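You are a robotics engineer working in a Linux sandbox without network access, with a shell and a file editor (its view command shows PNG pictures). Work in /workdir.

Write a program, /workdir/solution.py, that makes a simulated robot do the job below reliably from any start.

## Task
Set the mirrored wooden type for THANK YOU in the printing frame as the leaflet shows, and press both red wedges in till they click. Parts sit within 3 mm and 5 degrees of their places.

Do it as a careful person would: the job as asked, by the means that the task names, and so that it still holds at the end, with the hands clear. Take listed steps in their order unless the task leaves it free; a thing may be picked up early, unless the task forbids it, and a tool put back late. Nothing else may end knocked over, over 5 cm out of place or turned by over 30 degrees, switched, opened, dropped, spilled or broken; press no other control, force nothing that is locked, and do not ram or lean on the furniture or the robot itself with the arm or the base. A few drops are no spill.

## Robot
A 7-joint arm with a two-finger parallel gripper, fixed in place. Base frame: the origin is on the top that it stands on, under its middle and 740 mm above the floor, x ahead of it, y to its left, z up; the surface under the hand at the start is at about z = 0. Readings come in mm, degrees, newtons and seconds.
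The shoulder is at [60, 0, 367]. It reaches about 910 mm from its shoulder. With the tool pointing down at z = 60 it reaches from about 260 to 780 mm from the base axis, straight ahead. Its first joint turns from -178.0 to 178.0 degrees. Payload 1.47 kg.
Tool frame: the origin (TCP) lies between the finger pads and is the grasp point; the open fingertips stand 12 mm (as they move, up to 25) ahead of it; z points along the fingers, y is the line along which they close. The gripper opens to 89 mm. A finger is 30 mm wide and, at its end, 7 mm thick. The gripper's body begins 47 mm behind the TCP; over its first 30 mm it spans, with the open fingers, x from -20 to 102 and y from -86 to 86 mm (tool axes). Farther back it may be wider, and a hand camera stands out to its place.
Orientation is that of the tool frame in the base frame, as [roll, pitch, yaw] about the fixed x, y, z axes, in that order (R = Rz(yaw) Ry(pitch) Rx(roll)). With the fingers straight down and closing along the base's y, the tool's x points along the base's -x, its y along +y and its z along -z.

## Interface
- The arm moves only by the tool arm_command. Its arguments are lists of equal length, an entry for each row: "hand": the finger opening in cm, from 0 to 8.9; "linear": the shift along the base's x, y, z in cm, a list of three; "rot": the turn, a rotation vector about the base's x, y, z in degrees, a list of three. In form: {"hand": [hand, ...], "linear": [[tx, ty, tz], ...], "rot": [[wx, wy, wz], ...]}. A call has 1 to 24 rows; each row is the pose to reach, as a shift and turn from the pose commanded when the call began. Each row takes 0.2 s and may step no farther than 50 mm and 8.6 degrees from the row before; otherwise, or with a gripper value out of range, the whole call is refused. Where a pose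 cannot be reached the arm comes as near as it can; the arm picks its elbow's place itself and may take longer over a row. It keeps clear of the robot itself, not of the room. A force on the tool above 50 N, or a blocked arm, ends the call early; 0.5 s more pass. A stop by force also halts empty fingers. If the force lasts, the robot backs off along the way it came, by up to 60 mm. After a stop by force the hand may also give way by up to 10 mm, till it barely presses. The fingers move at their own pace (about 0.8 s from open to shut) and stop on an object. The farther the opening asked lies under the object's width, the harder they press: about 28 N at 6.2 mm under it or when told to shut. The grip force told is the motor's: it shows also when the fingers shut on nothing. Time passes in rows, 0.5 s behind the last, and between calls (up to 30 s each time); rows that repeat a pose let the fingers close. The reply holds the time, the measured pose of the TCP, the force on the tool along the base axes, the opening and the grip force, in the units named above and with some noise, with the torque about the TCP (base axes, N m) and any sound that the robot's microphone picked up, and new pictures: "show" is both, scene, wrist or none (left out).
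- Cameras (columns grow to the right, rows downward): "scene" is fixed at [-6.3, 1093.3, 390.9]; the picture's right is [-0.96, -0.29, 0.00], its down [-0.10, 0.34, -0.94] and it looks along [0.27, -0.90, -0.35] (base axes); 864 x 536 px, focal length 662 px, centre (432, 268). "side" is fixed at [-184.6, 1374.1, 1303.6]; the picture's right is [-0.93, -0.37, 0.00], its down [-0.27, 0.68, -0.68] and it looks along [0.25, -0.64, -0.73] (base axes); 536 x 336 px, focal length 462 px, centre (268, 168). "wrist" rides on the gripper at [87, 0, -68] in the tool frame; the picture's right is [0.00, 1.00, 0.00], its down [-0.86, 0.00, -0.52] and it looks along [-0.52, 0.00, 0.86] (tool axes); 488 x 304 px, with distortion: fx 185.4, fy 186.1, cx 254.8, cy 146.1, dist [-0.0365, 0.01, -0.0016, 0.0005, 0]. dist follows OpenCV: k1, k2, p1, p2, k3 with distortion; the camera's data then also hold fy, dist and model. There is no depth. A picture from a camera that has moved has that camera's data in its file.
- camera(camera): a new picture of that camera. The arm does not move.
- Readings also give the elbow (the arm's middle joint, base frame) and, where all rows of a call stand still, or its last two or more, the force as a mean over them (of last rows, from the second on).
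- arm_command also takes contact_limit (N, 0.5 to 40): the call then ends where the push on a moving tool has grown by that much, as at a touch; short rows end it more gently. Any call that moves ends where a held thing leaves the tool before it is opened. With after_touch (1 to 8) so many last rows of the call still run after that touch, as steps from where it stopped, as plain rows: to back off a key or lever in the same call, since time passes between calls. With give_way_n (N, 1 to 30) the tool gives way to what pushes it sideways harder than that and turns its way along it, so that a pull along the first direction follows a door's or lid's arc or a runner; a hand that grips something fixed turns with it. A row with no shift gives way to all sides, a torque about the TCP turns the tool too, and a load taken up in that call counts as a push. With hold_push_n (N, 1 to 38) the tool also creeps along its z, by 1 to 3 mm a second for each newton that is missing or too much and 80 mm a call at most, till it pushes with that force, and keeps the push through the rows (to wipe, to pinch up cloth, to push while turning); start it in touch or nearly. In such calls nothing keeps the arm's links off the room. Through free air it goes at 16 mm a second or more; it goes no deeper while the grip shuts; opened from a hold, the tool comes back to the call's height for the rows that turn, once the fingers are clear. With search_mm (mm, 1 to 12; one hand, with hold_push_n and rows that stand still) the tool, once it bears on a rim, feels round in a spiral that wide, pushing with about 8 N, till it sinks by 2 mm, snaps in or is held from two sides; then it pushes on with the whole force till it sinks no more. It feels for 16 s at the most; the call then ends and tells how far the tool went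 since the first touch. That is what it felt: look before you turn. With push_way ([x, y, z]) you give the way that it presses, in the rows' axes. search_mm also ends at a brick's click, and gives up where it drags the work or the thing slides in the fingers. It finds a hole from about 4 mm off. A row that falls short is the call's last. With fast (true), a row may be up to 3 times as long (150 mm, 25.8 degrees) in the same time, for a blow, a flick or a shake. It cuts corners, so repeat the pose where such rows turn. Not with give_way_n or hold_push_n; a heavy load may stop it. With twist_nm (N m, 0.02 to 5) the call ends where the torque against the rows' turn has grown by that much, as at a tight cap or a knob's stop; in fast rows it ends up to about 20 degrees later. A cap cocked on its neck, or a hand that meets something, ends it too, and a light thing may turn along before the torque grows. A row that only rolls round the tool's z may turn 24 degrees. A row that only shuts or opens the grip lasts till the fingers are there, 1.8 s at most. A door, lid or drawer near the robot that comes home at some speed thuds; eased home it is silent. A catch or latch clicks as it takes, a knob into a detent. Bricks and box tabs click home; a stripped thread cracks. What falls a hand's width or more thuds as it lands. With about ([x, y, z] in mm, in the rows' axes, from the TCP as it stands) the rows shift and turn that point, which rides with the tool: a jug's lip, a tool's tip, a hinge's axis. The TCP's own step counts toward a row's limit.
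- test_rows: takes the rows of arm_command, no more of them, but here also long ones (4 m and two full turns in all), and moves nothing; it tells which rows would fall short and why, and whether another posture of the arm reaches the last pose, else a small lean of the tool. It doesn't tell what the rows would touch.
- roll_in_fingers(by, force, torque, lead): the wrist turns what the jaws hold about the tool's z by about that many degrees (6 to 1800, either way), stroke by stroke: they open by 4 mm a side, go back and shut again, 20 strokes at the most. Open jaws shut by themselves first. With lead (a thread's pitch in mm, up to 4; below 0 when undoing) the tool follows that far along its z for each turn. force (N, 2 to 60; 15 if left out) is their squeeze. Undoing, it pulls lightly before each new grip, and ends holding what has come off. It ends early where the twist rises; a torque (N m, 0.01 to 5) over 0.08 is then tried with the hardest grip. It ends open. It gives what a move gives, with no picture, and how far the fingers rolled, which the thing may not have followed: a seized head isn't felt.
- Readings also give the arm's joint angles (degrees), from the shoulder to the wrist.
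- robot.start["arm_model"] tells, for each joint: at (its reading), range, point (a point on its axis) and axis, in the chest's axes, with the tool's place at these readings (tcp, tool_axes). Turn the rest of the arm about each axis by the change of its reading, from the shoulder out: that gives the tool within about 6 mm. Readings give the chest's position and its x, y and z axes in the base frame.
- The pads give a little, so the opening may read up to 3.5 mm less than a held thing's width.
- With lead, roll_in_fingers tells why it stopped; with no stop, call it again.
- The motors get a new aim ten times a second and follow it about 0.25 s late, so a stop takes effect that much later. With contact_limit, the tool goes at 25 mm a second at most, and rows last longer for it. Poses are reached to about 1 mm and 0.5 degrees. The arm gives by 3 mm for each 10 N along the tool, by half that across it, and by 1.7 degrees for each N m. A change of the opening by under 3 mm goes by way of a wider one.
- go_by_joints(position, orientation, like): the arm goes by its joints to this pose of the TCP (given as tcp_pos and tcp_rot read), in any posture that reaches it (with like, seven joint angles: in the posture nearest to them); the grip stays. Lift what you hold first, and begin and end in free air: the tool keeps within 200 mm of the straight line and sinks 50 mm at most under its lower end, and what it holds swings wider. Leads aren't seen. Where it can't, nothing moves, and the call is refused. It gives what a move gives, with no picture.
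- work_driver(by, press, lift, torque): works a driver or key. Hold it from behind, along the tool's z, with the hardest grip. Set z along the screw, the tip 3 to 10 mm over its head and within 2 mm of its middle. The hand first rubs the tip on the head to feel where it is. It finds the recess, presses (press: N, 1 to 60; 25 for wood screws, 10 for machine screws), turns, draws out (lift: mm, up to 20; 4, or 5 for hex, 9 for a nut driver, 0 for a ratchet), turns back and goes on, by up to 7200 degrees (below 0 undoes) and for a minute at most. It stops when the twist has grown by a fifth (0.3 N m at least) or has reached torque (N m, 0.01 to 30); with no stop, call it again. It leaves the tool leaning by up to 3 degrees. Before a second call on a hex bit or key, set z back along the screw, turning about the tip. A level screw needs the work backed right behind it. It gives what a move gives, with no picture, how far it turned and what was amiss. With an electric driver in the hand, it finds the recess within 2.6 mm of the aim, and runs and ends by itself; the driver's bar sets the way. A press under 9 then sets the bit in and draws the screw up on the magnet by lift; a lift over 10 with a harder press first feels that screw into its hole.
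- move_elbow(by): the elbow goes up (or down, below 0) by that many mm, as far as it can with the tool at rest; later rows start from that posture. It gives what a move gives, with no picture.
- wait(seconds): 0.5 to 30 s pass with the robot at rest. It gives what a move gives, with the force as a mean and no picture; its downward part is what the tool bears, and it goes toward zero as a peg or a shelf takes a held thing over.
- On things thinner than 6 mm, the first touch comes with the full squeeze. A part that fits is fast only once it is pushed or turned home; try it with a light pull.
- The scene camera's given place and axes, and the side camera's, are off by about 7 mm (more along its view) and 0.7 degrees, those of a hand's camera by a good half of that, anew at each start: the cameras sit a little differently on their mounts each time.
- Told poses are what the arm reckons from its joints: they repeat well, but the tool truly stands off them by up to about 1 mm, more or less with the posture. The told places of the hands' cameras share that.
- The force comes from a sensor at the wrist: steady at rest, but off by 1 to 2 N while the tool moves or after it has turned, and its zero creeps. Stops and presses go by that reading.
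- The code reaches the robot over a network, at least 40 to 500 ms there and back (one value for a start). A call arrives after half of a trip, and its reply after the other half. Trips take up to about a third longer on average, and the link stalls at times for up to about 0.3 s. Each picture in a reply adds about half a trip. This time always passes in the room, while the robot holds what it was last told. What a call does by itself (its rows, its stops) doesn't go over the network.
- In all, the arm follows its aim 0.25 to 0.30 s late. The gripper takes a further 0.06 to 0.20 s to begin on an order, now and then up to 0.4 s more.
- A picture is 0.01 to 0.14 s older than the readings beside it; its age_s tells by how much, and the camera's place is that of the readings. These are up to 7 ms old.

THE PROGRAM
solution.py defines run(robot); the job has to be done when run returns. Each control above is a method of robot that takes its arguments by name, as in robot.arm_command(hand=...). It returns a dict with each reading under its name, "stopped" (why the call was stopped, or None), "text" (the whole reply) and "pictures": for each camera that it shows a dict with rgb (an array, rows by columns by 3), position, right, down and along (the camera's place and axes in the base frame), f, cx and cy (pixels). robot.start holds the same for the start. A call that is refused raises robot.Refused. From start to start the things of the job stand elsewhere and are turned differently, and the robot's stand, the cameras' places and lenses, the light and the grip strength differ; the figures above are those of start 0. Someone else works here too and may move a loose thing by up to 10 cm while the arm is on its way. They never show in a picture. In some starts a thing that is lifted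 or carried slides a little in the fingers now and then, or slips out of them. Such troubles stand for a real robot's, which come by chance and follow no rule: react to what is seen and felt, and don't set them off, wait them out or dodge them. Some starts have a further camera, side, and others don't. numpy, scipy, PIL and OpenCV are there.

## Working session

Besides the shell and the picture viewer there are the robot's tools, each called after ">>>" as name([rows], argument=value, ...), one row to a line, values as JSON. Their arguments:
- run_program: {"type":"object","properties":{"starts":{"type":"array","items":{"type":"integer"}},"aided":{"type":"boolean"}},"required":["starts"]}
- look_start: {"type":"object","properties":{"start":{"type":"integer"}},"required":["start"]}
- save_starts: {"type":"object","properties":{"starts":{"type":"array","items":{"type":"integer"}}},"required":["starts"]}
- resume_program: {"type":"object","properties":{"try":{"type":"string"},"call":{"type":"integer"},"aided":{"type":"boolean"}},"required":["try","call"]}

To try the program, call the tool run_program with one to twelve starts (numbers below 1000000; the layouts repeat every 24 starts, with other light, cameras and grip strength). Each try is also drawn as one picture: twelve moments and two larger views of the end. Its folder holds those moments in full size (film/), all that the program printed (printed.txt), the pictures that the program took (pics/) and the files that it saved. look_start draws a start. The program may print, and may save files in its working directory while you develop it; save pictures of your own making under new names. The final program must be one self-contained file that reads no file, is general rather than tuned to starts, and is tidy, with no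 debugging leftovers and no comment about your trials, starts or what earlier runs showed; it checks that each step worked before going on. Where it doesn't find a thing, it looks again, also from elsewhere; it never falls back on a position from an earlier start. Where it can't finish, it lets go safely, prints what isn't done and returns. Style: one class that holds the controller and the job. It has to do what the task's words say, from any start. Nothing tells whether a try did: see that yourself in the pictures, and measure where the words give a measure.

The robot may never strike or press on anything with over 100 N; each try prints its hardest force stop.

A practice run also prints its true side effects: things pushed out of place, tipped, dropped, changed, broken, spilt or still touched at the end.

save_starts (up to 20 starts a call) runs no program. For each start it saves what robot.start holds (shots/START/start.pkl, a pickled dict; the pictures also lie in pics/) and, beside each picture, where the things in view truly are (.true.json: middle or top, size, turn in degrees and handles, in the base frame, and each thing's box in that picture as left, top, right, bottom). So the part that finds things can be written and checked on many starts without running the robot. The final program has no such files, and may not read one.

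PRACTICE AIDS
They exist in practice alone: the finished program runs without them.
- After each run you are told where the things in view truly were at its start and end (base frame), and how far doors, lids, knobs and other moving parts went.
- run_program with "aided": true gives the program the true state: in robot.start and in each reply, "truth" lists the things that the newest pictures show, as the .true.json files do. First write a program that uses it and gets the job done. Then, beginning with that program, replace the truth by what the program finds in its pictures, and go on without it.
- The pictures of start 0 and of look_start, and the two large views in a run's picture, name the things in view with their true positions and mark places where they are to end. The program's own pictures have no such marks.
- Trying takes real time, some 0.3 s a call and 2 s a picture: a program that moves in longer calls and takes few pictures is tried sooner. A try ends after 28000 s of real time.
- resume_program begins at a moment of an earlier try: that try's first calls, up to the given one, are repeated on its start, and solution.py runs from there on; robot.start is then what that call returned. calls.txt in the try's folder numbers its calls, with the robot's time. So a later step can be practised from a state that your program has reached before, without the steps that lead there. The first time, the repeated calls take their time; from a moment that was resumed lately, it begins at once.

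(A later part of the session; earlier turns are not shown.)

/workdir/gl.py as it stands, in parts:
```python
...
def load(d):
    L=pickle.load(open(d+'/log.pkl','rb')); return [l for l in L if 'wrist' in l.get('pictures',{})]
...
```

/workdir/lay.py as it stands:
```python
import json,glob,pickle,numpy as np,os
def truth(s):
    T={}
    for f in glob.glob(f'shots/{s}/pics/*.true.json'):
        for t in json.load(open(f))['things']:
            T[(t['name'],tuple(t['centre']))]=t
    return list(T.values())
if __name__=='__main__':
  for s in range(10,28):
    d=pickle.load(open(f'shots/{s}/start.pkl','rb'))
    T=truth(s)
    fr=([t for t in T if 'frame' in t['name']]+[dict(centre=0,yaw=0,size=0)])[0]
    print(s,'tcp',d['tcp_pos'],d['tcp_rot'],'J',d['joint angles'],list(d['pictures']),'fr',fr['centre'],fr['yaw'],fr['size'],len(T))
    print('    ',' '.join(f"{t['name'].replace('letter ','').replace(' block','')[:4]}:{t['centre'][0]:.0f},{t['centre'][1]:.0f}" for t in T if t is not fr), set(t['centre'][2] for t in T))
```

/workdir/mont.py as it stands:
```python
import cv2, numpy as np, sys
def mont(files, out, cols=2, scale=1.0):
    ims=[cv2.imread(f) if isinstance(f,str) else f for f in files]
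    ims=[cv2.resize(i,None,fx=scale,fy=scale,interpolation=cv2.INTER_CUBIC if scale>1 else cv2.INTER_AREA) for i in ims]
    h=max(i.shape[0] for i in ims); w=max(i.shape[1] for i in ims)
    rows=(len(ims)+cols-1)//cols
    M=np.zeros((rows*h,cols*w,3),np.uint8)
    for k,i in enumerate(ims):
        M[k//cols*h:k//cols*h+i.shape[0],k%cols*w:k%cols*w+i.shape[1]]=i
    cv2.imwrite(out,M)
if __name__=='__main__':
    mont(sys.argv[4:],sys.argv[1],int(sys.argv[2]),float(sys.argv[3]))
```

View /workdir/v/a.png

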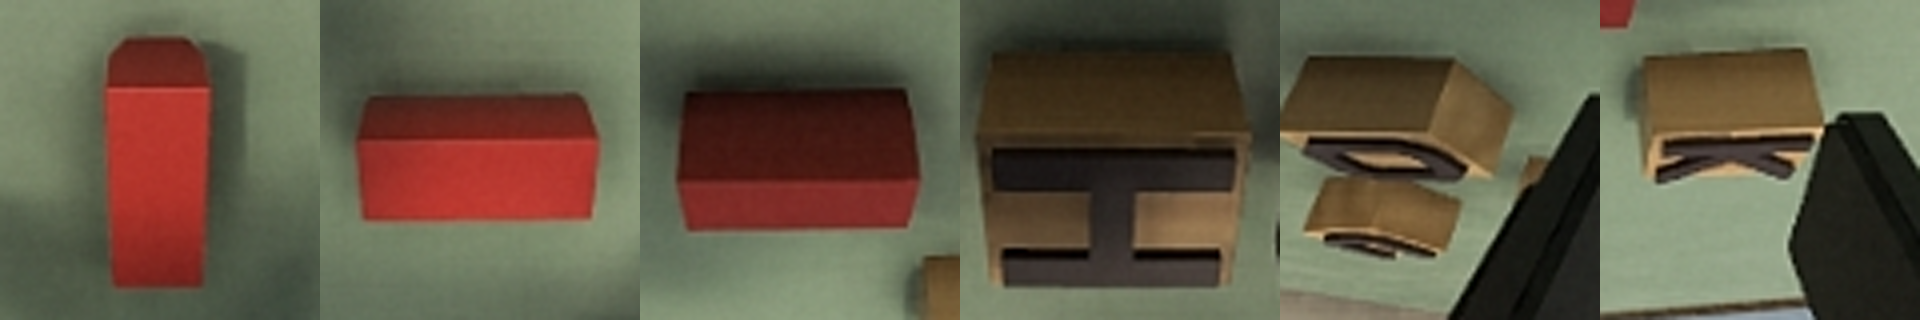

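```bash
cd /workdir
mkdir -p src; cat > src/head.py <<'E'
"""Sets the mirrored type for THANK YOU in the printing frame and locks both rows.

Lengths are in mm, angles in degrees, and poses are 4 x 4 matrices in the robot's base frame.
A piece's own axes start in the middle of its foot: z is up and y points to the top of its
letter. The frame's x runs along the rows, away from the red bar, and its y to the top row.
"""
from itertools import product
from types import SimpleNamespace as Record

import cv2
import numpy as np
from numpy.linalg import inv, norm
from scipy.optimize import least_squares

# The leaflet's rows, each from the closed end of the frame on. D is the diamond block.
ROWS = ((33.5, "THANK"), (-33.5, "YOUD"))
WEDGE = "wedge"

# The frame and its pieces.
FRAME_X, FRAME_Y, WALL_TOP, FLOOR, ROW_END = 104.7, 68.0, 18.0, 8.0, 90.6
SIZE = {kind: np.array([width, 40.0, 23.0]) for kind, width in
        dict(T=30, H=33, A=34, N=35, K=32, Y=34, O=36, U=31, D=64, E=29, L=28).items()}
SIZE[WEDGE] = np.array([16.0, 39.0, 21.0])
SHOULDER_Z = 21.0  # the wooden face on which a letter stands
WEDGE_PROFILE = [(-5, 0), (5, 0), (8, 7), (8, 21), (-8, 21), (-8, 7)]
SYMMETRIC = ("H", "N", "O", "D", WEDGE)

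# Outlines of the raised faces as seen from above: counterclockwise, holes clockwise.
GLYPHS = {
    "T": [[(-3.25, -17.5), (3.25, -17.5), (3.25, 11), (12.5, 11), (12.5, 17.5), (-12.5, 17.5),
           (-12.5, 11), (-3.25, 11)]],
    "H": [[(-14, -17.5), (-7.5, -17.5), (-7.5, -3.25), (7.5, -3.25), (7.5, -17.5), (14, -17.5),
           (14, 17.5), (7.5, 17.5), (7.5, 3.25), (-7.5, 3.25), (-7.5, 17.5), (-14, 17.5)]],
    "A": [[(-14.5, -17.5), (-8.6, -17.5), (-5.9, -10), (5.9, -10), (8.6, -17.5), (14.5, -17.5),
           (14.5, -15), (3.7, 17.5), (-3.7, 17.5), (-14.5, -15)],
          [(-3.6, -3.5), (0, 6.5), (3.6, -3.5)]],
    "N": [[(-15, -17.5), (-8.9, -17.5), (8.5, 4.6), (8.5, -17.5), (15, -17.5), (15, 17.5),
           (8.9, 17.5), (-8.5, -4.6), (-8.5, 17.5), (-15, 17.5)]],
    "K": [[(13.5, 17.5), (7, 17.5), (7, 4.6), (-6.6, 17.5), (-13.5, 17.5), (-13.5, 15.2), (2.3, 0),
           (-13.5, -15.2), (-13.5, -17.5), (-6.6, -17.5), (7, -4.6), (7, -17.5), (13.5, -17.5)]],
    "Y": [[(-3.25, -17.5), (3.25, -17.5), (3.25, -1.3), (14.5, 14.3), (14.5, 17.5), (8.8, 17.5),
           (0, 5.3), (-8.8, 17.5), (-14.5, 17.5), (-14.5, 14.3), (-3.25, -1.3)]],
    "O": [[(-8.5, -17.5), (8.5, -17.5), (15.5, -10.5), (15.5, 10.5), (8.5, 17.5), (-8.5, 17.5),
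           (-15.5, 10.5), (-15.5, -10.5)],
          [(-6, -11), (-9, -8), (-9, 8), (-6, 11), (6, 11), (9, 8), (9, -8), (6, -11)]],
    "U": [[(-13, 17.5), (-13, -11), (-6.8, -17.5), (6.8, -17.5), (13, -11), (13, 17.5), (6.5, 17.5),
           (6.5, -8.5), (4, -11), (-4, -11), (-6.5, -8.5), (-6.5, 17.5)]],
    "D": [[(12, 0), (0, 17), (-12, 0), (0, -17)], [(28, 0), (21, 10), (14, 0), (21, -10)],
          [(-14, 0), (-21, 10), (-28, 0), (-21, -10)]],
    "E": [[(-12, -17.5), (12, -17.5), (12, 17.5), (-12, 17.5), (-12, 11), (5.5, 11), (5.5, 3.25),
           (-8.3, 3.25), (-8.3, -3.25), (5.5, -3.25), (5.5, -11), (-12, -11)]],
    "L": [[(-11.5, -17.5), (11.5, -17.5), (11.5, 17.5), (5, 17.5), (5, -11), (-11.5, -11)]],
}

# The leaflet's stand, from the middle of the sheet's lower edge.
SHEET_HALF, SHEET_LENGTH, SHEET_LEAN, STAND_DEPTH = 210.0, 300.0, 28.0, 195.0

# What the table shows of the frame and of the sheet: colour, x from and to, y from and to, weight.
FRAME_STENCIL = [("red", -106, -89, -64, 64, 1.5), ("grey", -84, 100, -62, 62, 1.0),
                 ("cloth", -100, 100, 80, 100, 0.4), ("cloth", -100, 100, -100, -80, 0.4),
                 ("cloth", 117, 137, -64, 64, 0.4), ("cloth", -137, -117, -64, 64, 0.4)]
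SHEET_STENCIL = [("paper", -205, 205, 0, 20, 1.5), ("cloth", -205, 205, -20, 0, 1.5),
                 ("cloth", -270, -212, -15, 10, 0.6), ("cloth", 212, 270, -15, 10, 0.6)]
CLOTH_RGB = np.array([135.0, 156.0, 130.0])
CELL = 4.0
MAP_X, MAP_Y = np.arange(-400, 1100, CELL), np.arange(-1000, 1100, CELL)

# The robot: boxes are (low corner, high corner).
SHOULDER = np.array([60.0, 0.0, 367.0])
PLATE = ((-135, -132, 62), (136, 217, 101))
COLUMN = ((0, -60, 101), (120, 60, 420))
HAND_BOXES = [((-22, -50, -80), (38, 50, -47)), ((-38, -50, -150), (38, 50, -80)),
              ((-57, -20, -118), (-30, 20, -70)), ((74, -14, -100), (112, 14, -60)),
              ((38, -8, -135), (80, 8, -85)), ((-42, -42, -290), (42, 42, -150))]
CAMERA_AT = np.array([87.0, 0.0, -68.0])
OPENINGS, TIP_LEADS = (0, 20, 34, 40, 46, 55, 65, 89), (24.4, 25.4, 24.8, 24.2, 23.5, 22, 20.2, 12.3)
WIDE_OPEN = 88.0
GRIP_DEPTH = 12.0  # how far the fingertips reach down a block's side
LIFT = 45.0        # height of a carried piece's foot over the table


def pose(position=(0, 0, 0), turn=(0, 0, 0)):
    """The pose with this position and rotation vector."""
    matrix = np.eye(4)
    matrix[:3, :3] = cv2.Rodrigues(np.radians(np.asarray(turn, float)))[0]
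    matrix[:3, 3] = position
    return matrix


def flat(x, y, z=0.0, yaw=0.0):
    """An upright pose."""
    return pose((x, y, z), (0, 0, yaw))


def downward(x, y, z, yaw):
    """A tool pose with the fingers straight down and the camera on the side that yaw names."""
    return flat(x, y, z, yaw) @ np.diag([1.0, -1.0, -1.0, 1.0])


def apply(matrix, points):
    return np.asarray(points, float) @ matrix[:3, :3].T + matrix[:3, 3]


def turn_of(matrix):
    return np.degrees(cv2.Rodrigues(np.ascontiguousarray(matrix[:3, :3]))[0].ravel())


def yaw_of(matrix):
    return np.degrees(np.arctan2(matrix[1, 0] - matrix[0, 1], matrix[0, 0] + matrix[1, 1]))


def tilt_of(matrix):
    return np.degrees(np.arccos(np.clip(matrix[2, 2], -1, 1)))


def wrap(angle, period=360.0):
    return (angle + period / 2) % period - period / 2


def corners(box):
    return np.array(list(product(*zip(*box))), float)


def skin(box, spacing):
    """Points spread over the surface of a box."""
    axes = [np.linspace(a, b, int(np.ceil((b - a) / spacing)) + 1) for a, b in zip(*box)]
    points = np.stack(np.meshgrid(*axes), -1).reshape(-1, 3)
    return points[(np.isclose(points, box[0]) | np.isclose(points, box[1])).any(1)]


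def box_of(kind):
    x, y, z = SIZE[kind]
    return (-x / 2, -y / 2, 0.0), (x / 2, y / 2, z)


def box_distance(points, where, box):
    """Signed distance of points from a box that stands at the pose where."""
    low, high = np.asarray(box, float)
    out = np.abs(apply(inv(where), points) - (low + high) / 2) - (high - low) / 2
    return norm(np.maximum(out, 0), axis=-1) + np.minimum(out.max(-1), 0)


E
cat > src/see.py <<'E'
    # ------------------------------------------------------------------ pictures

    def read_picture(self, picture, on_hand):
        """Balances a picture's colours on the green table and sorts its pixels by colour."""
        rgb = picture["rgb"].astype(np.float32)
        soft = cv2.blur(rgb, (5, 5))[::2, ::2].reshape(-1, 3)
        r, g, b = soft.T
        table = (g > r) & (g - (r + b) / 2 > 0.06 * g) & (g > 45)
        if table.sum() > 300:
            self.tint = np.median(soft[table], axis=0)
        rgb *= (CLOTH_RGB / self.tint).astype(np.float32)
        r, g, b = np.moveaxis(cv2.GaussianBlur(rgb, (0, 0), 0.6), 2, 0)
        total = r + g + b + 25
        warm, rosy, leafy = (r - b) / total, (r - g) / total, (2 * g - r - b) / total
        red = (rosy > 0.21) & (leafy < -0.12)
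        wood = (warm > 0.115) & (rosy > 0.02) & ~red & (leafy > -0.1)
        cloth = (leafy > 0.055) & (rosy < -0.015) & ~wood
        plain = ~(red | wood | cloth)
        axes = np.stack([picture["right"], picture["down"], picture["along"]], 1)
        u, _, vt = np.linalg.svd(axes)
        told = pose(picture["position"])
        told[:3, :3] = u @ vt
        view = Record(
            told=told, on_hand=on_hand, tool=self.tool, shape=r.shape,
            focal=np.array([picture["f"], picture.get("fy", picture["f"])]),
            centre=np.array([picture["cx"], picture["cy"]]),
            dist=np.array(picture.get("dist", np.zeros(5)), float), opening=self.width,
            colour=dict(red=red, wood=wood, cloth=cloth, grey=plain & (total < 420),
                        paper=plain & (total > 330)),
            # Each of these steps up by about one or more on entering what it names.
            signal=dict(wood=5 * np.clip(warm, 0, 0.25) * ~red, red=3 * np.maximum(rosy, 0.1),
                        ink=-r / cv2.dilate(r, np.ones((9, 9))).clip(30) * 1.6,
                        frame=-(g / 110 + 4 * leafy.clip(0, 0.12))))
        view.hidden = self.hand_mask(view)
        return view

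    def camera(self, view):
        return view.told @ self.mount if view.on_hand else view.told

    def project(self, view, points):
        """Pixels of points in the base frame; those behind the camera land far outside."""
        local = apply(inv(self.camera(view)), points)
        depth = np.maximum(local[..., 2], 0.25 * norm(local[..., :2], axis=-1) + 1e-6)
        x, y = local[..., 0] / depth, local[..., 1] / depth
        k1, k2, p1, p2, k3 = view.dist
        rr = x * x + y * y
        near = np.minimum(rr, 3.5)
        gain = 1 + near * (k1 + near * (k2 + near * k3))
        return view.centre + view.focal * np.stack(
            [x * gain + 2 * p1 * x * y + p2 * (rr + 2 * x * x),
             y * gain + p1 * (rr + 2 * y * y) + 2 * p2 * x * y], -1)

    def on_level(self, view, pixel, z):
        """The point at height z that a pixel shows, or None above the horizon."""
        (fx, fy), (cx, cy) = view.focal, view.centre
        lens = np.array([[fx, 0, cx], [0, fy, cy], [0, 0, 1]])
        x, y = cv2.undistortPoints(np.array([[pixel]], float), lens, view.dist).ravel()
        camera = self.camera(view)
        ray = camera[:3, :3] @ (x, y, 1)
        return camera[:3, 3] + ray * (z - camera[2, 3]) / ray[2] if ray[2] < -0.15 else None

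    @staticmethod
    def sample(image, pixels, outside=0.0):
        grid = pixels.astype(np.float32).reshape(-1, pixels.shape[-2], 2)
        values = cv2.remap(image.astype(np.float32, copy=False), grid, None, cv2.INTER_LINEAR,
                           borderValue=outside)
        return values.reshape(pixels.shape[:-1])

    def cover(self, view, solids, grow=0):
        """The pixels that convex solids, given by their corners, take up."""
        mask = np.zeros(view.shape, np.uint8)
        for points in solids:
            pairs = (points[:, None] + points[None]).reshape(-1, 3) / 2
            hull = cv2.convexHull((self.project(view, pairs) * 16).astype(np.int32))
            cv2.fillConvexPoly(mask, hull, 1, shift=4)
        return cv2.dilate(mask, np.ones((2 * grow + 1,) * 2, np.uint8)).astype(bool)

    def hand_mask(self, view):
        boxes = self.finger_boxes(view.opening) + HAND_BOXES[:1 if view.on_hand else None]
        return self.cover(view, [apply(view.tool, corners(box)) for box in boxes])

    def off_table_mask(self, view):
        """Pixels that show the hand, the robot's stand or the leaflet."""
        solids = [corners(PLATE), corners(COLUMN)]
        if self.sheet is not None:
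            solids.append(apply(self.sheet_face(), corners(
                ((-SHEET_HALF, 0, 3), (SHEET_HALF, 1, SHEET_LENGTH)))))
        camera = inv(self.camera(view))
        in_front = [points for points in solids if apply(camera, points)[:, 2].max() > 0]
        mask = view.hidden.copy()
        for points in in_front:
            between = (points[:, None] * 0.75 + points[None] * 0.25).reshape(-1, 3)
            cloud = np.concatenate([between, (points[:, None] + points[None]).reshape(-1, 3) / 2])
            cloud = cloud[apply(camera, cloud)[:, 2] > 5]
            if len(cloud) > 2:
                patch = np.zeros(view.shape, np.uint8)
                cv2.fillConvexPoly(patch, cv2.convexHull(self.project(view, cloud).astype(np.int32)), 1)
                mask |= patch.astype(bool) & ~view.colour["cloth"]
        return mask

    # ------------------------------------------------------------------ fitting outlines

    @staticmethod
    def prism(outline, low, high, signal, spacing, axes=(0, 1, 2)):
        """Points along a prism's edges, as rows: place, direction, the normals of both faces."""
        ring = np.array([(*corner, 0.0) for corner in outline])
        up, edges = np.array([0.0, 0.0, 1.0]), []
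        ways = np.roll(ring, -1, 0) - ring
        sides = np.cross(ways / norm(ways, axis=1)[:, None], up)
        for i, (a, way, side) in enumerate(zip(ring, ways, sides)):
            edges += [(a + high * up, way, side, up), (a + low * up, way, side, -up),
                      (a + low * up, (high - low) * up, side, sides[i - 1])]
        rows = []
        for start, way, first, second in edges:
            length = norm(way)
            if length > 4:
                for step in np.linspace(1.5, length - 1.5, max(2, round(length / spacing))):
                    rows.append((start + way * step / length, way / length, first, second))
        return signal, np.array(rows)[..., axes]

    def make_shapes(self):
        def rectangle(x0, x1, y):
            return [(x0, -y), (x1, -y), (x1, y), (x0, y)]

        shapes = {WEDGE: [self.prism(WEDGE_PROFILE, -19.5, 19.5, "red", 2, (0, 2, 1))]}
        for kind, outlines in GLYPHS.items():
            x, y, top = SIZE[kind]
            shapes[kind] = [self.prism(rectangle(-x / 2, x / 2, y / 2), 0, SHOULDER_Z, "wood", 3)]
            ink = [self.prism(outline, SHOULDER_Z, top, "ink", 2)[1] for outline in outlines]
            shapes[kind].append(("ink", np.concatenate(ink)))
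        _, body = self.prism(rectangle(-FRAME_X, FRAME_X, FRAME_Y), 0, WALL_TOP, "frame", 4)
        _, bar = self.prism(rectangle(-FRAME_X, -ROW_END, FRAME_Y), FLOOR, WALL_TOP, "red", 4)
        shapes["frame"] = [("frame", body[(body[:, 0, 0] > -ROW_END) | (body[:, 0, 2] == 0)]),
                           ("red", bar[(bar[:, 0, 0] < -ROW_END - 1) | (bar[:, 0, 2] == WALL_TOP)])]
        return shapes

    def trace(self, view, kind, where, reach):
        """Looks for a thing's outline within reach pixels of where it should be.

        Returns the outline points found, their pixels and normals, and how many were in view.
        """
        eye = apply(inv(where), self.camera(view)[:3, 3])
        steps = np.arange(-reach - 1, reach + 1.01, 0.5)
        found, expected = [np.zeros((0, 7))], 0
        for signal, edges in self.shapes[kind]:
            facing = np.einsum("nij,nj->ni", edges[:, 2:], eye - edges[:, 0]) > 0
            edges = edges[facing[:, 0] != facing[:, 1]]
            if not len(edges) or signal == "ink" and eye[2] < SIZE[kind][2] + 10:
                continue
            at, way = edges[:, 0], edges[:, 1]
            pixel, ahead, out = self.project(view, apply(
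                where, [at, at + 0.2 * way, at + 0.2 * (edges[:, 2] + edges[:, 3])]))
            normal = (ahead - pixel)[:, ::-1] * (1, -1)
            normal *= (np.sign(((out - pixel) * normal).sum(1)) / (norm(normal, axis=1) + 1e-9))[:, None]
            line = pixel[:, None] + normal[:, None] * steps[:, None]
            inside = ((line > 1) & (line < np.array(view.shape[::-1]) - 2)).all((1, 2))
            shown = inside & (self.sample(view.hidden, (pixel - 2 * normal)[None])[0] < 0.5)
            profile = self.sample(view.signal[signal], line)
            drop = profile[:, :-4] - profile[:, 4:]
            weight = drop * (1 - 0.4 * (steps[2:-2] / reach) ** 2)
            best = weight.argmax(1)
            near = np.abs(np.arange(drop.shape[1]) - best[:, None]) <= 3
            peak = (drop * near).max(1)
            mass = np.maximum(drop - 0.6 * peak[:, None], 0) * near + 1e-9
            offset = mass @ steps[2:-2] / mass.sum(1)
            good = shown & (peak > 0.22)
            if signal == "frame":
                beyond = pixel + normal * (offset[:, None] + 2.5)
                good &= self.sample(view.colour["cloth"], beyond[None])[0] > 0.5
            found.append(np.c_[at, pixel + normal * offset[:, None], normal][good])
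            expected += shown.sum()
        return np.concatenate(found), expected

    def fit(self, views, kind, guess, spread, reaches=(5, 2.5, 1.5), calibrate=False):
        """Fits a thing's outline to pictures; returns its pose and the share of it that matches.

        spread is how far it may be from the guess along and about its own axes (0: fixed).
        With calibrate, the hand camera's place on its mount is fitted too.
        """
        spread = np.r_[spread, np.array([4, 4, 4, 0.6, 0.6, 0.6]) * calibrate]
        free, state = spread > 0, np.zeros(12)
        if calibrate:
            state[6:] = np.r_[self.mount[:3, 3], turn_of(self.mount)]

        def place(values):
            state[free] = values
            if calibrate:
                self.mount = pose(state[6:9], state[9:])
            return guess @ pose(state[:3], state[3:6])

        def errors(values):
            where = place(values)
            misses = [((self.project(view, apply(where, hit[:, :3])) - hit[:, 3:5]) * hit[:, 5:]).sum(1)
                      for view, (hit, _) in zip(views, traces)]
            return np.concatenate(misses + [values / spread[free] * 0.5])

        for reach in reaches:
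            traces = [self.trace(view, kind, place(state[free]), reach) for view in views]
            if sum(len(hit) for hit, _ in traces) < 12:
                return guess, 0.0
            result = least_squares(errors, state[free], loss="soft_l1" if reach > 3 else "cauchy",
                                   f_scale=0.3 + 0.15 * reach, max_nfev=8, diff_step=None)
            state[free] = result.x
        matched = (np.abs(result.fun[:-free.sum()]) < 0.8).sum()
        return place(result.x), matched / max(sum(count for _, count in traces), 30)

    # ------------------------------------------------------------------ finding the frame and the leaflet

    def table_maps(self, views, z):
        """For each colour, a plan of the level z: +1 where the pictures show it, -1 where not."""
        cells = np.stack(np.broadcast_arrays(MAP_X[None], MAP_Y[:, None], z), -1)
        maps, total = dict.fromkeys(views[0].colour, 0.0), 0.05
        for view in views:
            pixels = self.project(view, cells)
            hidden = view.hidden | self.cover(view, [corners(PLATE)]) * (not view.on_hand)
            trust = (1 - self.sample(hidden, pixels, 1.0)) * (1.0 if view.on_hand else 0.25)
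            total = total + trust
            for name, mask in view.colour.items():
                maps[name] = maps[name] + trust * (2 * self.sample(mask, pixels) - 1)
        return {name: (votes / total).astype(np.float32) for name, votes in maps.items()}

    @staticmethod
    def match_stencil(maps, stencil, yaws):
        """The pose at which a stencil best fits the plans, and how well (at most 1)."""
        half = int(max(np.hypot(max(-x0, x1), max(-y0, y1)) for _, x0, x1, y0, y1, _ in stencil) / CELL)
        span = np.arange(-half, half + 1) * CELL
        best = (-np.inf, None)
        for yaw in yaws:
            grid = np.stack(np.broadcast_arrays(span[None], span[:, None], 0.0), -1)
            x, y, _ = np.moveaxis(apply(flat(0, 0, 0, -yaw), grid), 2, 0)
            kernels = {}
            for name, x0, x1, y0, y1, weight in stencil:
                area = (x >= x0) & (x < x1) & (y >= y0) & (y < y1)
                kernels[name] = kernels.get(name, 0) + np.float32(weight) * area / area.sum()
            score = sum(cv2.filter2D(maps[name], -1, kernel.astype(np.float32),
                                     borderType=cv2.BORDER_CONSTANT) for name, kernel in kernels.items())
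            row, column = np.unravel_index(score.argmax(), score.shape)
            if score[row, column] > best[0]:
                best = (score[row, column], flat(MAP_X[column], MAP_Y[row], 0, yaw))
        return best[1], best[0] / sum(entry[-1] for entry in stencil)

    def find_on_table(self, views, stencil, z, near=None):
        maps = self.table_maps(views, z)
        if near is None:
            near, _ = self.match_stencil(maps, stencil, np.arange(0, 360, 6))
        return self.match_stencil(maps, stencil, yaw_of(near) + np.arange(-5, 6))

    def sheet_face(self):
        return self.sheet @ pose(turn=(-SHEET_LEAN, 0, 0))

    # ------------------------------------------------------------------ finding pieces

    @staticmethod
    def wood_share(kind, x, y):
        """1 where the point (x, y) of a block's top is bare wood, 0 where it is letter."""
        image = np.ones((400, 400), np.uint8)
        cv2.fillPoly(image, [np.int32(np.array(outline) * 64 + 3200) for outline in GLYPHS[kind]], 0, shift=4)
        grid = np.stack([x, y], -1).astype(np.float32) * 4 + 200
        return cv2.remap(cv2.GaussianBlur(image.astype(np.float32), (0, 0), 3.5), grid, None,
                         cv2.INTER_LINEAR, borderValue=1)

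    def make_templates(self):
        """Each letter at each turn, as 2 mm cells: its pattern and the cells that it covers."""
        span = np.arange(-26, 27, 2.0)
        grid = np.stack(np.broadcast_arrays(span[None], span[:, None], 0.0), -1)
        names, patterns, covers = [], [], []
        for kind in GLYPHS:
            for yaw in np.arange(0, 180 if kind in SYMMETRIC else 360, 7.5):
                x, y, _ = np.moveaxis(apply(flat(0, 0, 0, -yaw), grid), 2, 0)
                top = (np.abs(x) < SIZE[kind][0] / 2 - 0.5) & (np.abs(y) < SIZE[kind][1] / 2 - 0.5)
                pattern = self.wood_share(kind, x, y)
                pattern = (pattern - pattern[top].mean()) * top
                names.append((kind, yaw))
                patterns.append(pattern.ravel() / norm(pattern))
                covers.append(top.ravel())
        return names, np.array(patterns, np.float32).T, np.array(covers, np.float32).T

    def likeness(self, view, kind, where):
        """How well the picture shows this letter at this pose: a correlation, at most 1."""
        width, length, top = SIZE[kind]
        x, y = np.meshgrid(np.arange(1 - width / 2, width / 2), np.arange(1 - length / 2, length / 2))
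        pixels = self.project(view, apply(where, np.stack([x, y, 0 * x + top - 1], -1)))
        shown = self.sample(view.hidden, pixels, 1.0) < 0.5
        seen = self.sample(view.signal["wood"] - view.signal["ink"], pixels)[shown]
        if shown.mean() < 0.75 or seen.std() < 0.1:
            return 0.0
        green = self.sample(view.colour["cloth"], pixels)[shown].mean()
        return np.corrcoef(seen, self.wood_share(kind, x, y)[shown])[0, 1] - green

    def find_letters(self, view, ignore, level):
        """The blocks that stand letter up at this level, outside the pixels to ignore."""
        eye = self.camera(view)[:3, 3]
        span = np.arange(-1, 1, 1 / min(0.8 * (eye[2] - level), 250)) * min(1.6 * (eye[2] - level), 500)
        middle = eye + self.camera(view)[:3, 2] * (eye[2] - level) * 0.5
        cells = np.stack(np.broadcast_arrays(middle[0] + span[None], middle[1] + span[:, None],
                                             level + SHOULDER_Z + 1), -1)
        pixels = self.project(view, cells)
        wood, grey = (self.sample(view.colour[name] & ~ignore, pixels) for name in ("wood", "grey"))
        wood_part, grey_part = cv2.blur(wood, (11, 11)), cv2.blur(grey, (11, 11))
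        likely = (wood_part > 0.12) & (grey_part > 0.12) & (wood_part + grey_part > 0.85)
        likely &= cv2.blur(wood, (19, 19)) > 0.2
        rows, columns = np.nonzero(likely[13:-13, 13:-13])
        if not len(rows):
            return []

        def windows(image):
            return np.lib.stride_tricks.sliding_window_view(image, (27, 27))[rows, columns].reshape(len(rows), -1)

        names, patterns, covers = self.templates
        seen = windows(self.sample(view.signal["wood"] - view.signal["ink"], pixels))
        count = covers.sum(0)
        scatter = np.maximum(seen ** 2 @ covers - (seen @ covers) ** 2 / count, 1.0)
        score = seen @ patterns / np.sqrt(scatter) - 1.5 * (windows(1 - wood - grey) @ covers) / count
        places, found = cells[rows + 13, columns + 13], []
        while score.max() > 0.5:
            best = np.unravel_index(score.argmax(), score.shape)[0]
            apart = norm(places - places[best], axis=1)
            local = np.where(apart[:, None] < 9, score, -1)
            tried = {}
            for index in np.argsort(-local.max(0))[:25]:
                kind, yaw = names[index]
                if kind not in tried and len(tried) < 3 and local[:, index].max() > score.max() - 0.15:
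                    guess = flat(*places[local[:, index].argmax()][:2], level, yaw)
                    where, _ = self.fit([view], kind, guess, (3, 3, 0, 0, 0, 6), (2.5, 1.5))
                    tried[kind] = Record(kind=kind, pose=where, match=self.likeness(view, kind, where))
            winner = max(tried.values(), key=lambda piece: piece.match)
            if winner.match > 0.72:
                found.append(winner)
            score[apart < (28 if winner.match > 0.72 else 12)] = -1
        return found

    def blobs(self, view, mask, z):
        """Patches of a mask that are the size of a piece: their place at height z and pixels."""
        count, labels, stats, centres = cv2.connectedComponentsWithStats(mask.astype(np.uint8))
        eye, found = self.camera(view), []
        for label in range(1, count):
            point = self.on_level(view, centres[label], z) if stats[label, 4] > 12 else None
            if point is not None:
                depth = apply(inv(eye), point)[2]
                area = stats[label, 4] * depth ** 3 / norm(point - eye[:3, 3]) / view.focal.prod()
                if 150 < area < 7000:
                    found.append((point, labels == label))
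        return found

    def overlap(self, view, kind, where, patch):
        drawn = self.cover(view, [apply(where, self.solid(kind))]) & ~view.hidden
        return (drawn & patch).sum() / max((drawn | patch).sum(), 1)

    @staticmethod
    def solid(kind):
        if kind == WEDGE:
            return np.array([(x, y, z) for x, z in WEDGE_PROFILE for y in (-19.5, 19.5)], float)
        return corners(box_of(kind))

    def find_wedges(self, view, ignore, level):
        found = []
        for point, patch in self.blobs(view, view.colour["red"] & ~ignore, level + 11):
            guesses = [flat(*point[:2], level, yaw) for yaw in range(0, 180, 15)]
            guess = max(guesses, key=lambda where: self.overlap(view, WEDGE, where, patch))
            where, _ = self.fit([view], WEDGE, guess, (3, 3, 0, 0, 0, 10), (4, 2, 1.5))
            match = self.overlap(view, WEDGE, where, patch)
            if match > 0.7:
                found.append(Record(kind=WEDGE, pose=where, match=match))
        return found

    @staticmethod
    def tip_lead(opening):
        return np.interp(opening, OPENINGS, TIP_LEADS)

    def finger_boxes(self, opening):
        """Fingertip, finger and linkage of both sides, in the tool's frame."""
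        inner, tip = opening / 2, self.tip_lead(opening)
        one = [((-15, inner, tip - 16), (15, inner + 7.5, tip)),
               ((-15, inner, tip - 45), (15, inner + 13, tip - 16)),
               ((-18, inner + 3, tip - 62), (18, inner + 24, tip - 42)),
               ((-18, inner + 15, -90), (18, 64 + opening / 4, tip - 58))]
        return one + [((a[0], -b[1], a[2]), (b[0], -a[1], b[2])) for a, b in one]
E
cat > tv.py <<'E'
import sys,pickle,time,glob,json
src=open('src/head.py').read()+'class V:\n'+open('src/see.py').read()
exec(src)
from scipy.spatial.transform import Rotation as Rot
from lay import truth
from mont import mont
np.set_printoptions(suppress=True,linewidth=200,precision=2)
v=V(); v.mount=np.eye(4); v.sheet=None; v.tint=CLOTH_RGB; v.shapes=v.make_shapes(); v.templates=v.make_templates()
def views(d):
    v.tool=pose(d['tcp_pos']); v.tool[:3,:3]=Rot.from_euler('xyz',d['tcp_rot'],degrees=True).as_matrix(); v.width=d['gripper_width']
    out={}
    for n,p in d['pictures'].items(): out[n]=v.read_picture(p,n=='wrist'); out[n].rgb=p['rgb']
    return out
def classes(w):
    im=np.zeros(w.shape+(3,),np.uint8)
    for n,c in (('grey',(70,70,70)),('paper',(230,230,230)),('cloth',(60,160,60)),('wood',(40,170,240)),('red',(0,0,255))): im[w.colour[n]]=c
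    e=cv2.Canny(w.hidden.astype(np.uint8)*255,50,100)>0; im[e]=(255,0,255)
    return im
def tp(name,s):
    for k in (s%24,s%24+24,s):
        for t in truth(k):
            if t['name']==name: return t
E
cat > t1.py <<'E'
exec(open('tv.py').read())
ims=[]
for s in range(28):
    W=views(pickle.load(open(f'shots/{s}/start.pkl','rb'))); t0=time.time()
    f,fs=v.find_on_table(list(W.values()),FRAME_STENCIL,15); l,ls=v.find_on_table(list(W.values()),SHEET_STENCIL,0)
    tf=tp('printing frame',s); tl=tp('printing leaflet',s)
    o=f'{s} t{time.time()-t0:.1f} frame {fs:.2f}'
    if tf: e=inv(flat(*tf['centre'][:2],0,tf['yaw']))@f; o+=f' {e[:2,3]} {yaw_of(e):.0f}'
    o+=f'  sheet {ls:.2f}'
    if tl: e=inv(flat(*tl['centre'][:2],0,tl['yaw'])@flat(0,-96.5))@l; o+=f' {e[:2,3]} {yaw_of(e):.0f}'
    e=inv(f)@l; o+=f' rel {e[:2,3].round()} {yaw_of(e):.0f}'
    print(o)
    if s in (0,1,5,10,11,14): ims+=[cv2.resize(classes(W['scene']),(488,304)),classes(W['wrist'])]
mont(ims,'v/a.png',4,1)
E
python3 t1.py
```

```text
0 t6.3 frame 0.83 [-2.  1.] -0  sheet 0.70 [6.76 7.75] -1 rel [-32. 252.] -6
1 t4.9 frame 0.44 [-16.   7.] -1  sheet 0.74 [5.61 4.58] 1 rel [ 96. 238.] 1
2 t6.2 frame 0.70 [0. 3.] -0  sheet 0.77 rel [-76. 256.] 4
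3 t5.0 frame 0.82 [2. 5.] 1  sheet 0.75 [ 5.91 -0.94] -0 rel [ 16. 216.] 2
4 t4.9 frame 0.81 [4.95 7.78] -0  sheet 0.72 rel [  8. 235.] 0
5 t5.0 frame 0.57 [ 0.   -4.24] 0  sheet 0.85 [6.73 3.39] -0 rel [ 17. 249.] -5
6 t5.3 frame 0.84 [-6. -5.] -0  sheet 0.88 [ 2.31 -0.56] -0 rel [ 56. 268.] 1
7 t5.3 frame 0.83 [ 0. -5.] 1  sheet 0.64 rel [-68. 233.] 1
8 t6.4 frame 0.78 [2. 5.] -4  sheet 0.87 [-1.96  9.38] -0 rel [-94. 250.] 2
9 t7.6 frame 0.78 [ 2. -3.] -0  sheet 0.65 rel [-36. 244.] 4
10 t7.4 frame 0.57  sheet 0.76 rel [  4. 236.] 1
11 t7.0 frame 0.80 [ 0.71 -2.12] -0  sheet 0.61 rel [-88. 190.] 2
12 t7.7 frame 0.79 [ 6. -1.] -0  sheet 0.75 [30.53  9.02] -1 rel [ 32. 248.] -2
13 t5.4 frame 0.56 [ 3.54 -0.71] -0  sheet 0.57 rel [-31. 246.] -3
14 t6.0 frame 0.78 [-2.83  5.66] 0  sheet 0.71 [46.83  6.79] 2 rel [-28. 243.] 1
15 t5.9 frame 0.68 [ 2.83 -1.41] -0  sheet 0.62 rel [105. 229.] 0
16 t5.5 frame 0.67 [ 4. -1.] -0  sheet 0.72 rel [-80. 256.] -1
17 t5.6 frame 0.76 [ 0.71 -3.54] 0  sheet 0.73 [-5.45 -2.21] -0 rel [-113.  238.] -3
18 t6.4 frame 0.72 [ 0. -5.] -0  sheet 0.59 rel [ 16. 248.] 0
19 t6.1 frame 0.61 [ 4. -1.] -0  sheet 0.77 [12.41  5.27] 1 rel [ 28. 232.] 2
20 t5.8 frame 0.79 [ 0. -1.] 0  sheet 0.85 [-0.7   3.72] 0 rel [-20. 244.] -7
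21 t5.5 frame 0.89 [ 0. -1.] -0  sheet 0.74 rel [ 48. 252.] -6
22 t5.9 frame 0.80 [ 0. -5.] 0  sheet 0.72 [-5.  -0.5] -1 rel [-88. 260.] -1
23 t5.8 frame 0.69 [2.83 4.24] 0  sheet 0.78 [11.06  7.15] -0 rel [  0. 238.] -3
24 t5.2 frame 0.62 [-14.   9.] -0  sheet 0.76 [-12.81   2.02] 0 rel [-40. 240.] -5
25 t5.0 frame 0.69 [ 0. -1.] 0  sheet 0.83 [-2.39  4.44] 1 rel [ 76. 244.] 0
26 t5.9 frame 0.88 [ 4. -1.] -0  sheet 0.81 rel [-96. 256.] 2
27 t5.9 frame 0.73 [-2.  5.] -0  sheet 0.86 [14.32  6.63] -0 rel [ 24. 224.] 3
```

View /workdir/v/a.png

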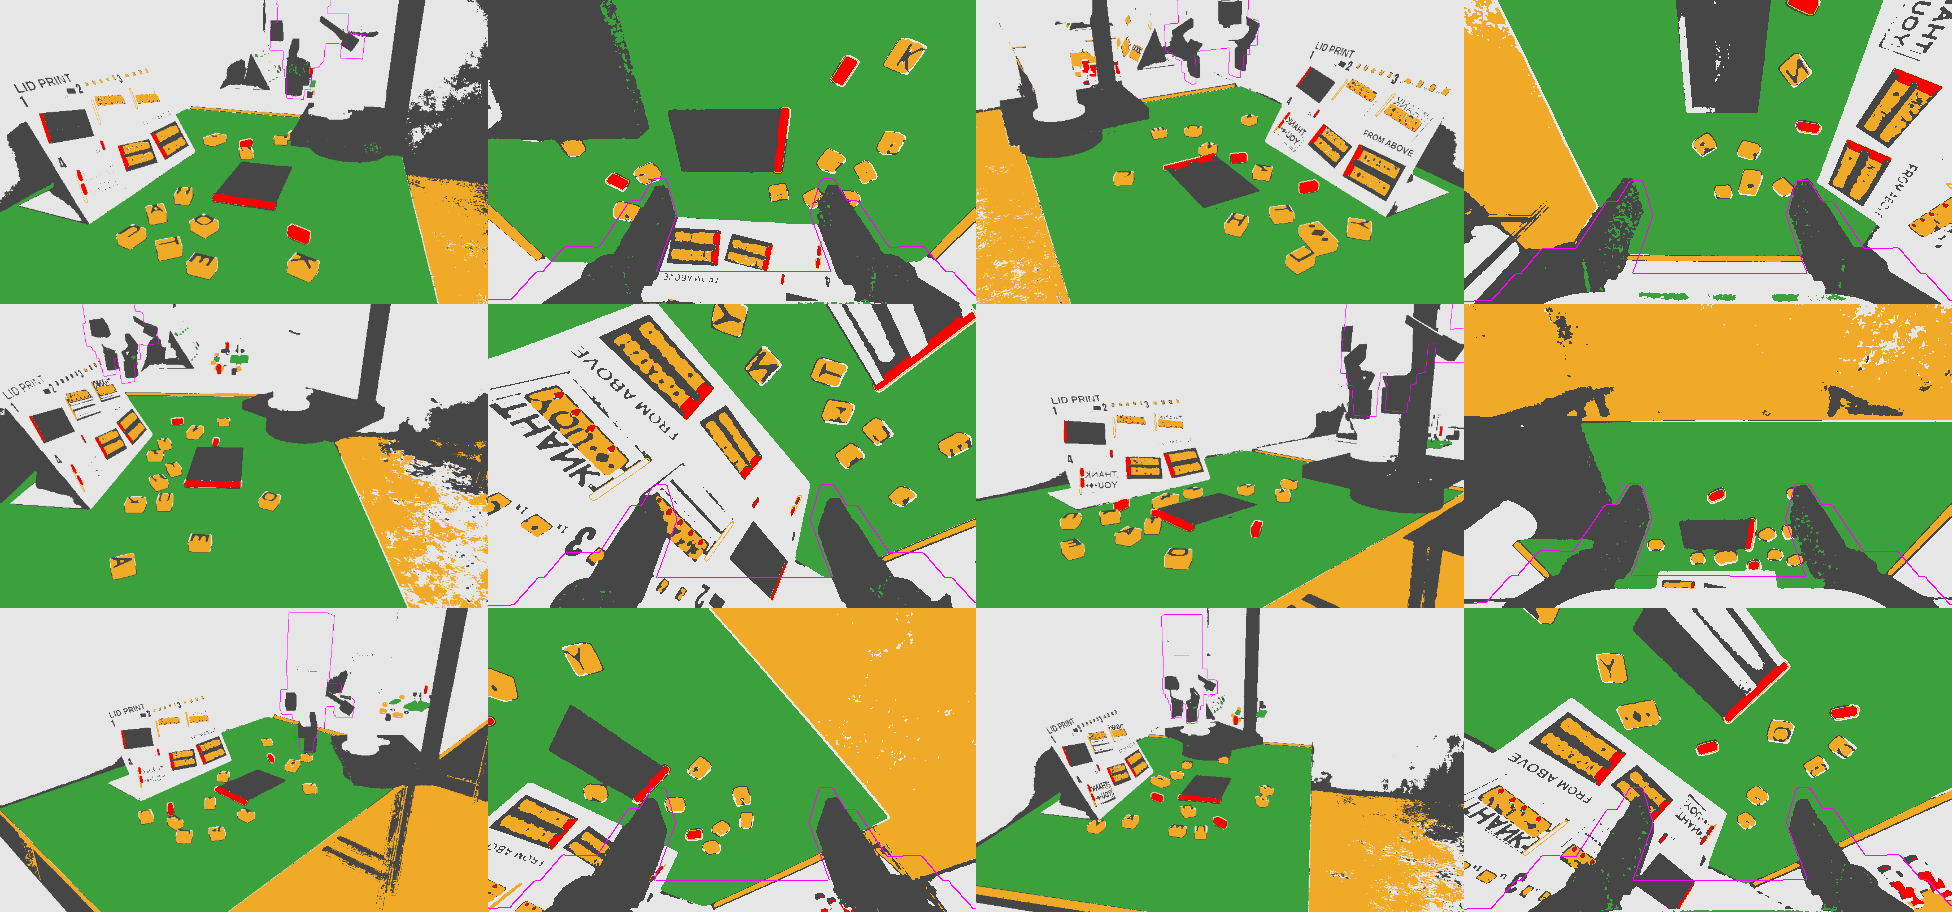

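```bash
cd /workdir; python3 - <<'E'
import re
s=open('src/see.py').read()
s=s.replace('cloth = (leafy > 0.055) & (rosy < -0.015) & ~wood','cloth = (leafy > 0.055) & (rosy < -0.015) & (total > 135)')
s=s.replace('grey=plain & (total < 420),\n                        paper','grey=plain, paper')
old=s[s.index('        wood, grey = (self.sample'):s.index('        rows, columns = np.nonzero(likely')]
new='''        wood = self.sample(view.colour["wood"] & ~ignore, pixels)
        other = self.sample(view.colour["cloth"] | view.colour["red"] | ignore, pixels, 1.0)
        shade = self.sample(view.signal["wood"] - view.signal["ink"], pixels)
        contrast = cv2.blur(shade ** 2, (13, 13)) - cv2.blur(shade, (13, 13)) ** 2
        likely = (cv2.blur(wood, (17, 17)) > 0.2) & (cv2.blur(other, (13, 13)) < 0.06) & (contrast > 0.04)
'''
s=s.replace(old,new).replace('seen = windows(self.sample(view.signal["wood"] - view.signal["ink"], pixels))','seen = windows(shade)').replace('windows(1 - wood - grey)','windows(other)')
open('src/see.py','w').write(s)
s=open('src/head.py').read()
s=s.replace('((-22, -50, -80), (38, 50, -47)), ((-38, -50, -150), (38, 50, -80))','((-22, -50, -70), (28, 50, -47)), ((-36, -52, -150), (38, 52, -70))')
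open('src/head.py','w').write(s)
E
cat > t2.py <<'E'
exec(open('tv.py').read())
def nm(t): n=t['name']; return WEDGE if 'wedge' in n else 'D' if 'diamond' in n else n[7].upper() if n.startswith('letter') else None
def check(w,T,tag):
    t0=time.time(); ig=v.off_table_mask(w)|v.cover(w,[apply(v.frame,corners(((-FRAME_X,-FRAME_Y,0),(FRAME_X,FRAME_Y,18))))],1)
    F=v.find_letters(w,ig,0)+v.find_wedges(w,ig,0); o=f'{tag} {time.time()-t0:.1f}s'
    for p in F:
        t=min([t for t in T if nm(t)],key=lambda t:norm(p.pose[:2,3]-t['centre'][:2])); d=norm(p.pose[:2,3]-t['centre'][:2])
        a=wrap(yaw_of(p.pose)-t['yaw'],180 if p.kind in SYMMETRIC else 360)
        bad=nm(t)!=p.kind or abs(a)>12 or d>20
        o+=f" {p.kind[0]}{'!!'+nm(t) if bad else ''}({p.match*100:.0f},{d:.0f},{a:.0f})"
    print(o)
for s in range(28):
    W=views(pickle.load(open(f'shots/{s}/start.pkl','rb')))
    import os
    if not os.path.exists(f'shots/{s}/c.pkl'): pickle.dump((v.find_on_table(list(W.values()),FRAME_STENCIL,15)[0],v.find_on_table(list(W.values()),SHEET_STENCIL,0)[0]),open(f'shots/{s}/c.pkl','wb'))
    v.frame,v.sheet=pickle.load(open(f'shots/{s}/c.pkl','rb'))
    check(W['wrist'],truth(s)+truth(s%24),s)
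L=[l for l in pickle.load(open('runs/005_start1/log.pkl','rb')) if 'wrist' in l.get('pictures',{})]
v.frame,v.sheet=pickle.load(open('shots/1/c.pkl','rb'))
Ws=[views(l)['wrist'] for l in L]
f,q=v.fit([Ws[i] for i in (0,2,5,8,11,12,13,15)],'frame',v.frame,(20,20,0,0,0,3),(16,8,4,2,1.5),True); print(f[:2,3],yaw_of(f),q,v.mount[:3,3],turn_of(v.mount)); v.frame=f
Ws=[views(l)['wrist'] for l in L]
for i in range(0,26,2): check(Ws[i],truth(1)+truth(25),i)
E
python3 t2.py
```

```text
0 0.4s K(92,3,0) T(79,4,0) E(72,4,1) w(77,5,-1) w(72,5,3)
1 0.9s N(93,6,-1) D(83,8,-0) H(84,8,-0) T(82,7,0) w(89,10,-1)
2 0.5s K(93,1,0) U(89,2,-0) L!!T(76,9,-178) w(73,2,1)
3 0.5s D(91,3,-1) A(88,1,1) K(88,1,-1) Y(82,5,1) T(83,1,-1) H(82,3,-1) U(79,3,-1)
4 0.8s A(88,5,0) T(88,6,-0) Y(82,11,1) w(72,11,-5)
5 0.7s T(95,1,1) N(92,3,0) H(90,2,0) U(84,4,-1) E!!A(79,144,154) Y(96,4,-0)
6 0.2s Y(94,5,0) U(89,9,0) w(71,10,-5)
7 2.6s A(89,5,-1)
8 0.4s D(90,8,0) A(89,8,-1) Y(88,9,0) U(85,6,-0) T(84,8,1) O(77,7,0) w(71,5,-4)
9 0.5s D(82,4,0) N(88,1,-1) H(80,4,-0) T(78,6,-0) A(73,8,-1)
10 2.2s L!!wedge(79,317,62) T!!wedge(79,313,-14) L!!O(80,247,-143)
11 0.9s Y(92,8,0) K(81,6,0) A(82,6,-0) L!!U(72,358,50)
12 0.7s H(97,8,-0) N(94,10,-1) T(86,10,1) A(83,9,-0) O(80,8,3) w(72,12,5)
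13 0.7s D(80,0,-0) Y(88,5,-0) L!!N(82,161,-113) N(73,2,1)
14 0.6s D(89,6,-0) O(91,6,-1) Y(92,7,-1) U(85,7,1) E(79,7,0) A(76,6,0)
15 0.8s D(94,9,-0) Y(84,10,-1) N(79,4,-0) A(74,10,-2) L(90,11,-1) T(72,6,0) w(77,12,-6)
16 0.4s N(93,3,-1) Y(90,3,-0) A(80,3,-1) H(74,4,0) K(74,2,1)
17 0.1s D(96,1,-1) T(93,1,-1) A(90,3,-0) w(73,2,-9)
18 2.2s K(75,5,-1) A(73,6,-0) Y(73,10,1)
19 0.7s Y(85,4,0) N(83,6,-0) E(79,4,1) A(95,4,-0) D(76,8,0) H(74,7,-1) O(76,4,0)
20 0.5s K(94,7,-1) O(93,4,-3) N(83,4,0) D(73,14,-3)
21 1.1s K(91,1,1) T(87,3,-0) A(84,3,-0) U(84,3,-0)
22 0.5s A(95,5,0) K(93,3,-0) U(92,3,0) D(82,4,-1) O(90,6,-1) H(84,4,-1)
23 0.5s T(93,3,-1) U(89,5,1) H(82,9,-2) K(81,5,0) E(74,2,1) A(74,5,-1) w(78,14,-6)
24 0.1s A(94,5,0) D(92,10,-1) U(92,4,-0) H(95,5,1)
25 0.4s K(89,3,2) U(84,5,1) N(78,2,-0)
26 0.7s K(86,4,0) U(84,5,0) w!!wedge(71,4,14)
27 0.3s A(92,4,0) U(89,3,-1) T(87,3,-0) H(87,3,-1) Y(82,4,-1) O(74,4,1) D(92,3,-0) w(71,6,5)
[419.7  244.99] 0.012523792830307105 0.8016910069177555 [2.01 3.94 2.06] [-0.32 -0.05 -0.18]
0 0.1s N(92,1,0) H(83,1,1) w(82,2,3)
2 0.1s N(92,1,0) U(90,1,0) T(90,2,0) w(82,3,-6)
4 0.2s K(74,1,0)
6 0.1s N(91,1,-0) K(86,2,1)
8 0.3s K(88,3,0) T(85,0,-0) U(95,2,-1) w(78,3,-6) w(77,3,7)
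10 0.4s
12 0.5s U(93,1,0) A(81,2,0) K(84,1,-0) w(71,4,7)
14 0.4s Y(77,0,2) N(73,2,-0)
16 0.0s U(99,1,-0)
18 0.1s K(89,0,0) w(82,1,-6)
20 0.1s T(98,1,0) w(81,2,4)
22 0.2s D(93,1,-0) L(89,1,0) T(90,1,-0) w(89,2,3)
24 0.1s Y(98,1,0) L(90,2,0)
```

```bash
cd /workdir; cat >> tv.py <<'E'
def overlay(w,items,k=5,half=45,reach=2):
    c=v.project(w,apply(items[0][1],[[0,0,11]]))[0]; x0,y0=int(c[0])-half,int(c[1])-half
    pad=cv2.copyMakeBorder(w.rgb[...,::-1],200,200,200,200,cv2.BORDER_CONSTANT)
    im=cv2.resize(pad[y0+200:y0+200+2*half,x0+200:x0+200+2*half],None,fx=k,fy=k,interpolation=cv2.INTER_CUBIC)
    for kind,where in items:
        hit,n=v.trace(w,kind,where,reach)
        for P,col in ((v.project(w,apply(where,hit[:,:3])),(255,255,0)),(hit[:,3:5],(0,255,255))):
            for p in P: cv2.circle(im,tuple(int(round(a)) for a in (p-(x0,y0)+.5)*k-.5),1,col,-1)
    return im
E
cat > t3.py <<'E'
exec(open('tv.py').read())
L=[l for l in pickle.load(open('runs/005_start1/log.pkl','rb')) if 'wrist' in l.get('pictures',{})]
v.frame,v.sheet=pickle.load(open('shots/1/c.pkl','rb'))
v.mount=pose([2.01,3.94,2.06],[-.32,-.05,-.18]); v.frame=flat(420,245)
ims=[]
for i in (0,2,8,15,18,22):
    w=views(L[i])['wrist']
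    ig=v.off_table_mask(w)|v.cover(w,[apply(v.frame,corners(((-FRAME_X,-FRAME_Y,0),(FRAME_X,FRAME_Y,18))))],1)
    for p in v.find_wedges(w,ig,0): ims.append(overlay(w,[(WEDGE,p.pose)],4,40)); print(i,p.pose[:2,3],yaw_of(p.pose),p.match)
mont(ims,'v/a.png',5,1)
E
python3 t3.py
```

```text
0 [355.88 363.02] 164.89781580630913 0.8153607447633825
2 [556.16 420.34] 163.9384591047404 0.8279569892473119
8 [555.97 420.43] 164.2493526259577 0.7839029768467475
8 [355.33 363.61] 169.4634025154634 0.7656477438136827
15 [556.61 417.86] 169.1520653952231 0.7277556440903055
18 [357.53 362.08] 156.30726490045055 0.8177966101694916
22 [554.14 419.44] 172.7894768754941 0.8875114784205693
```

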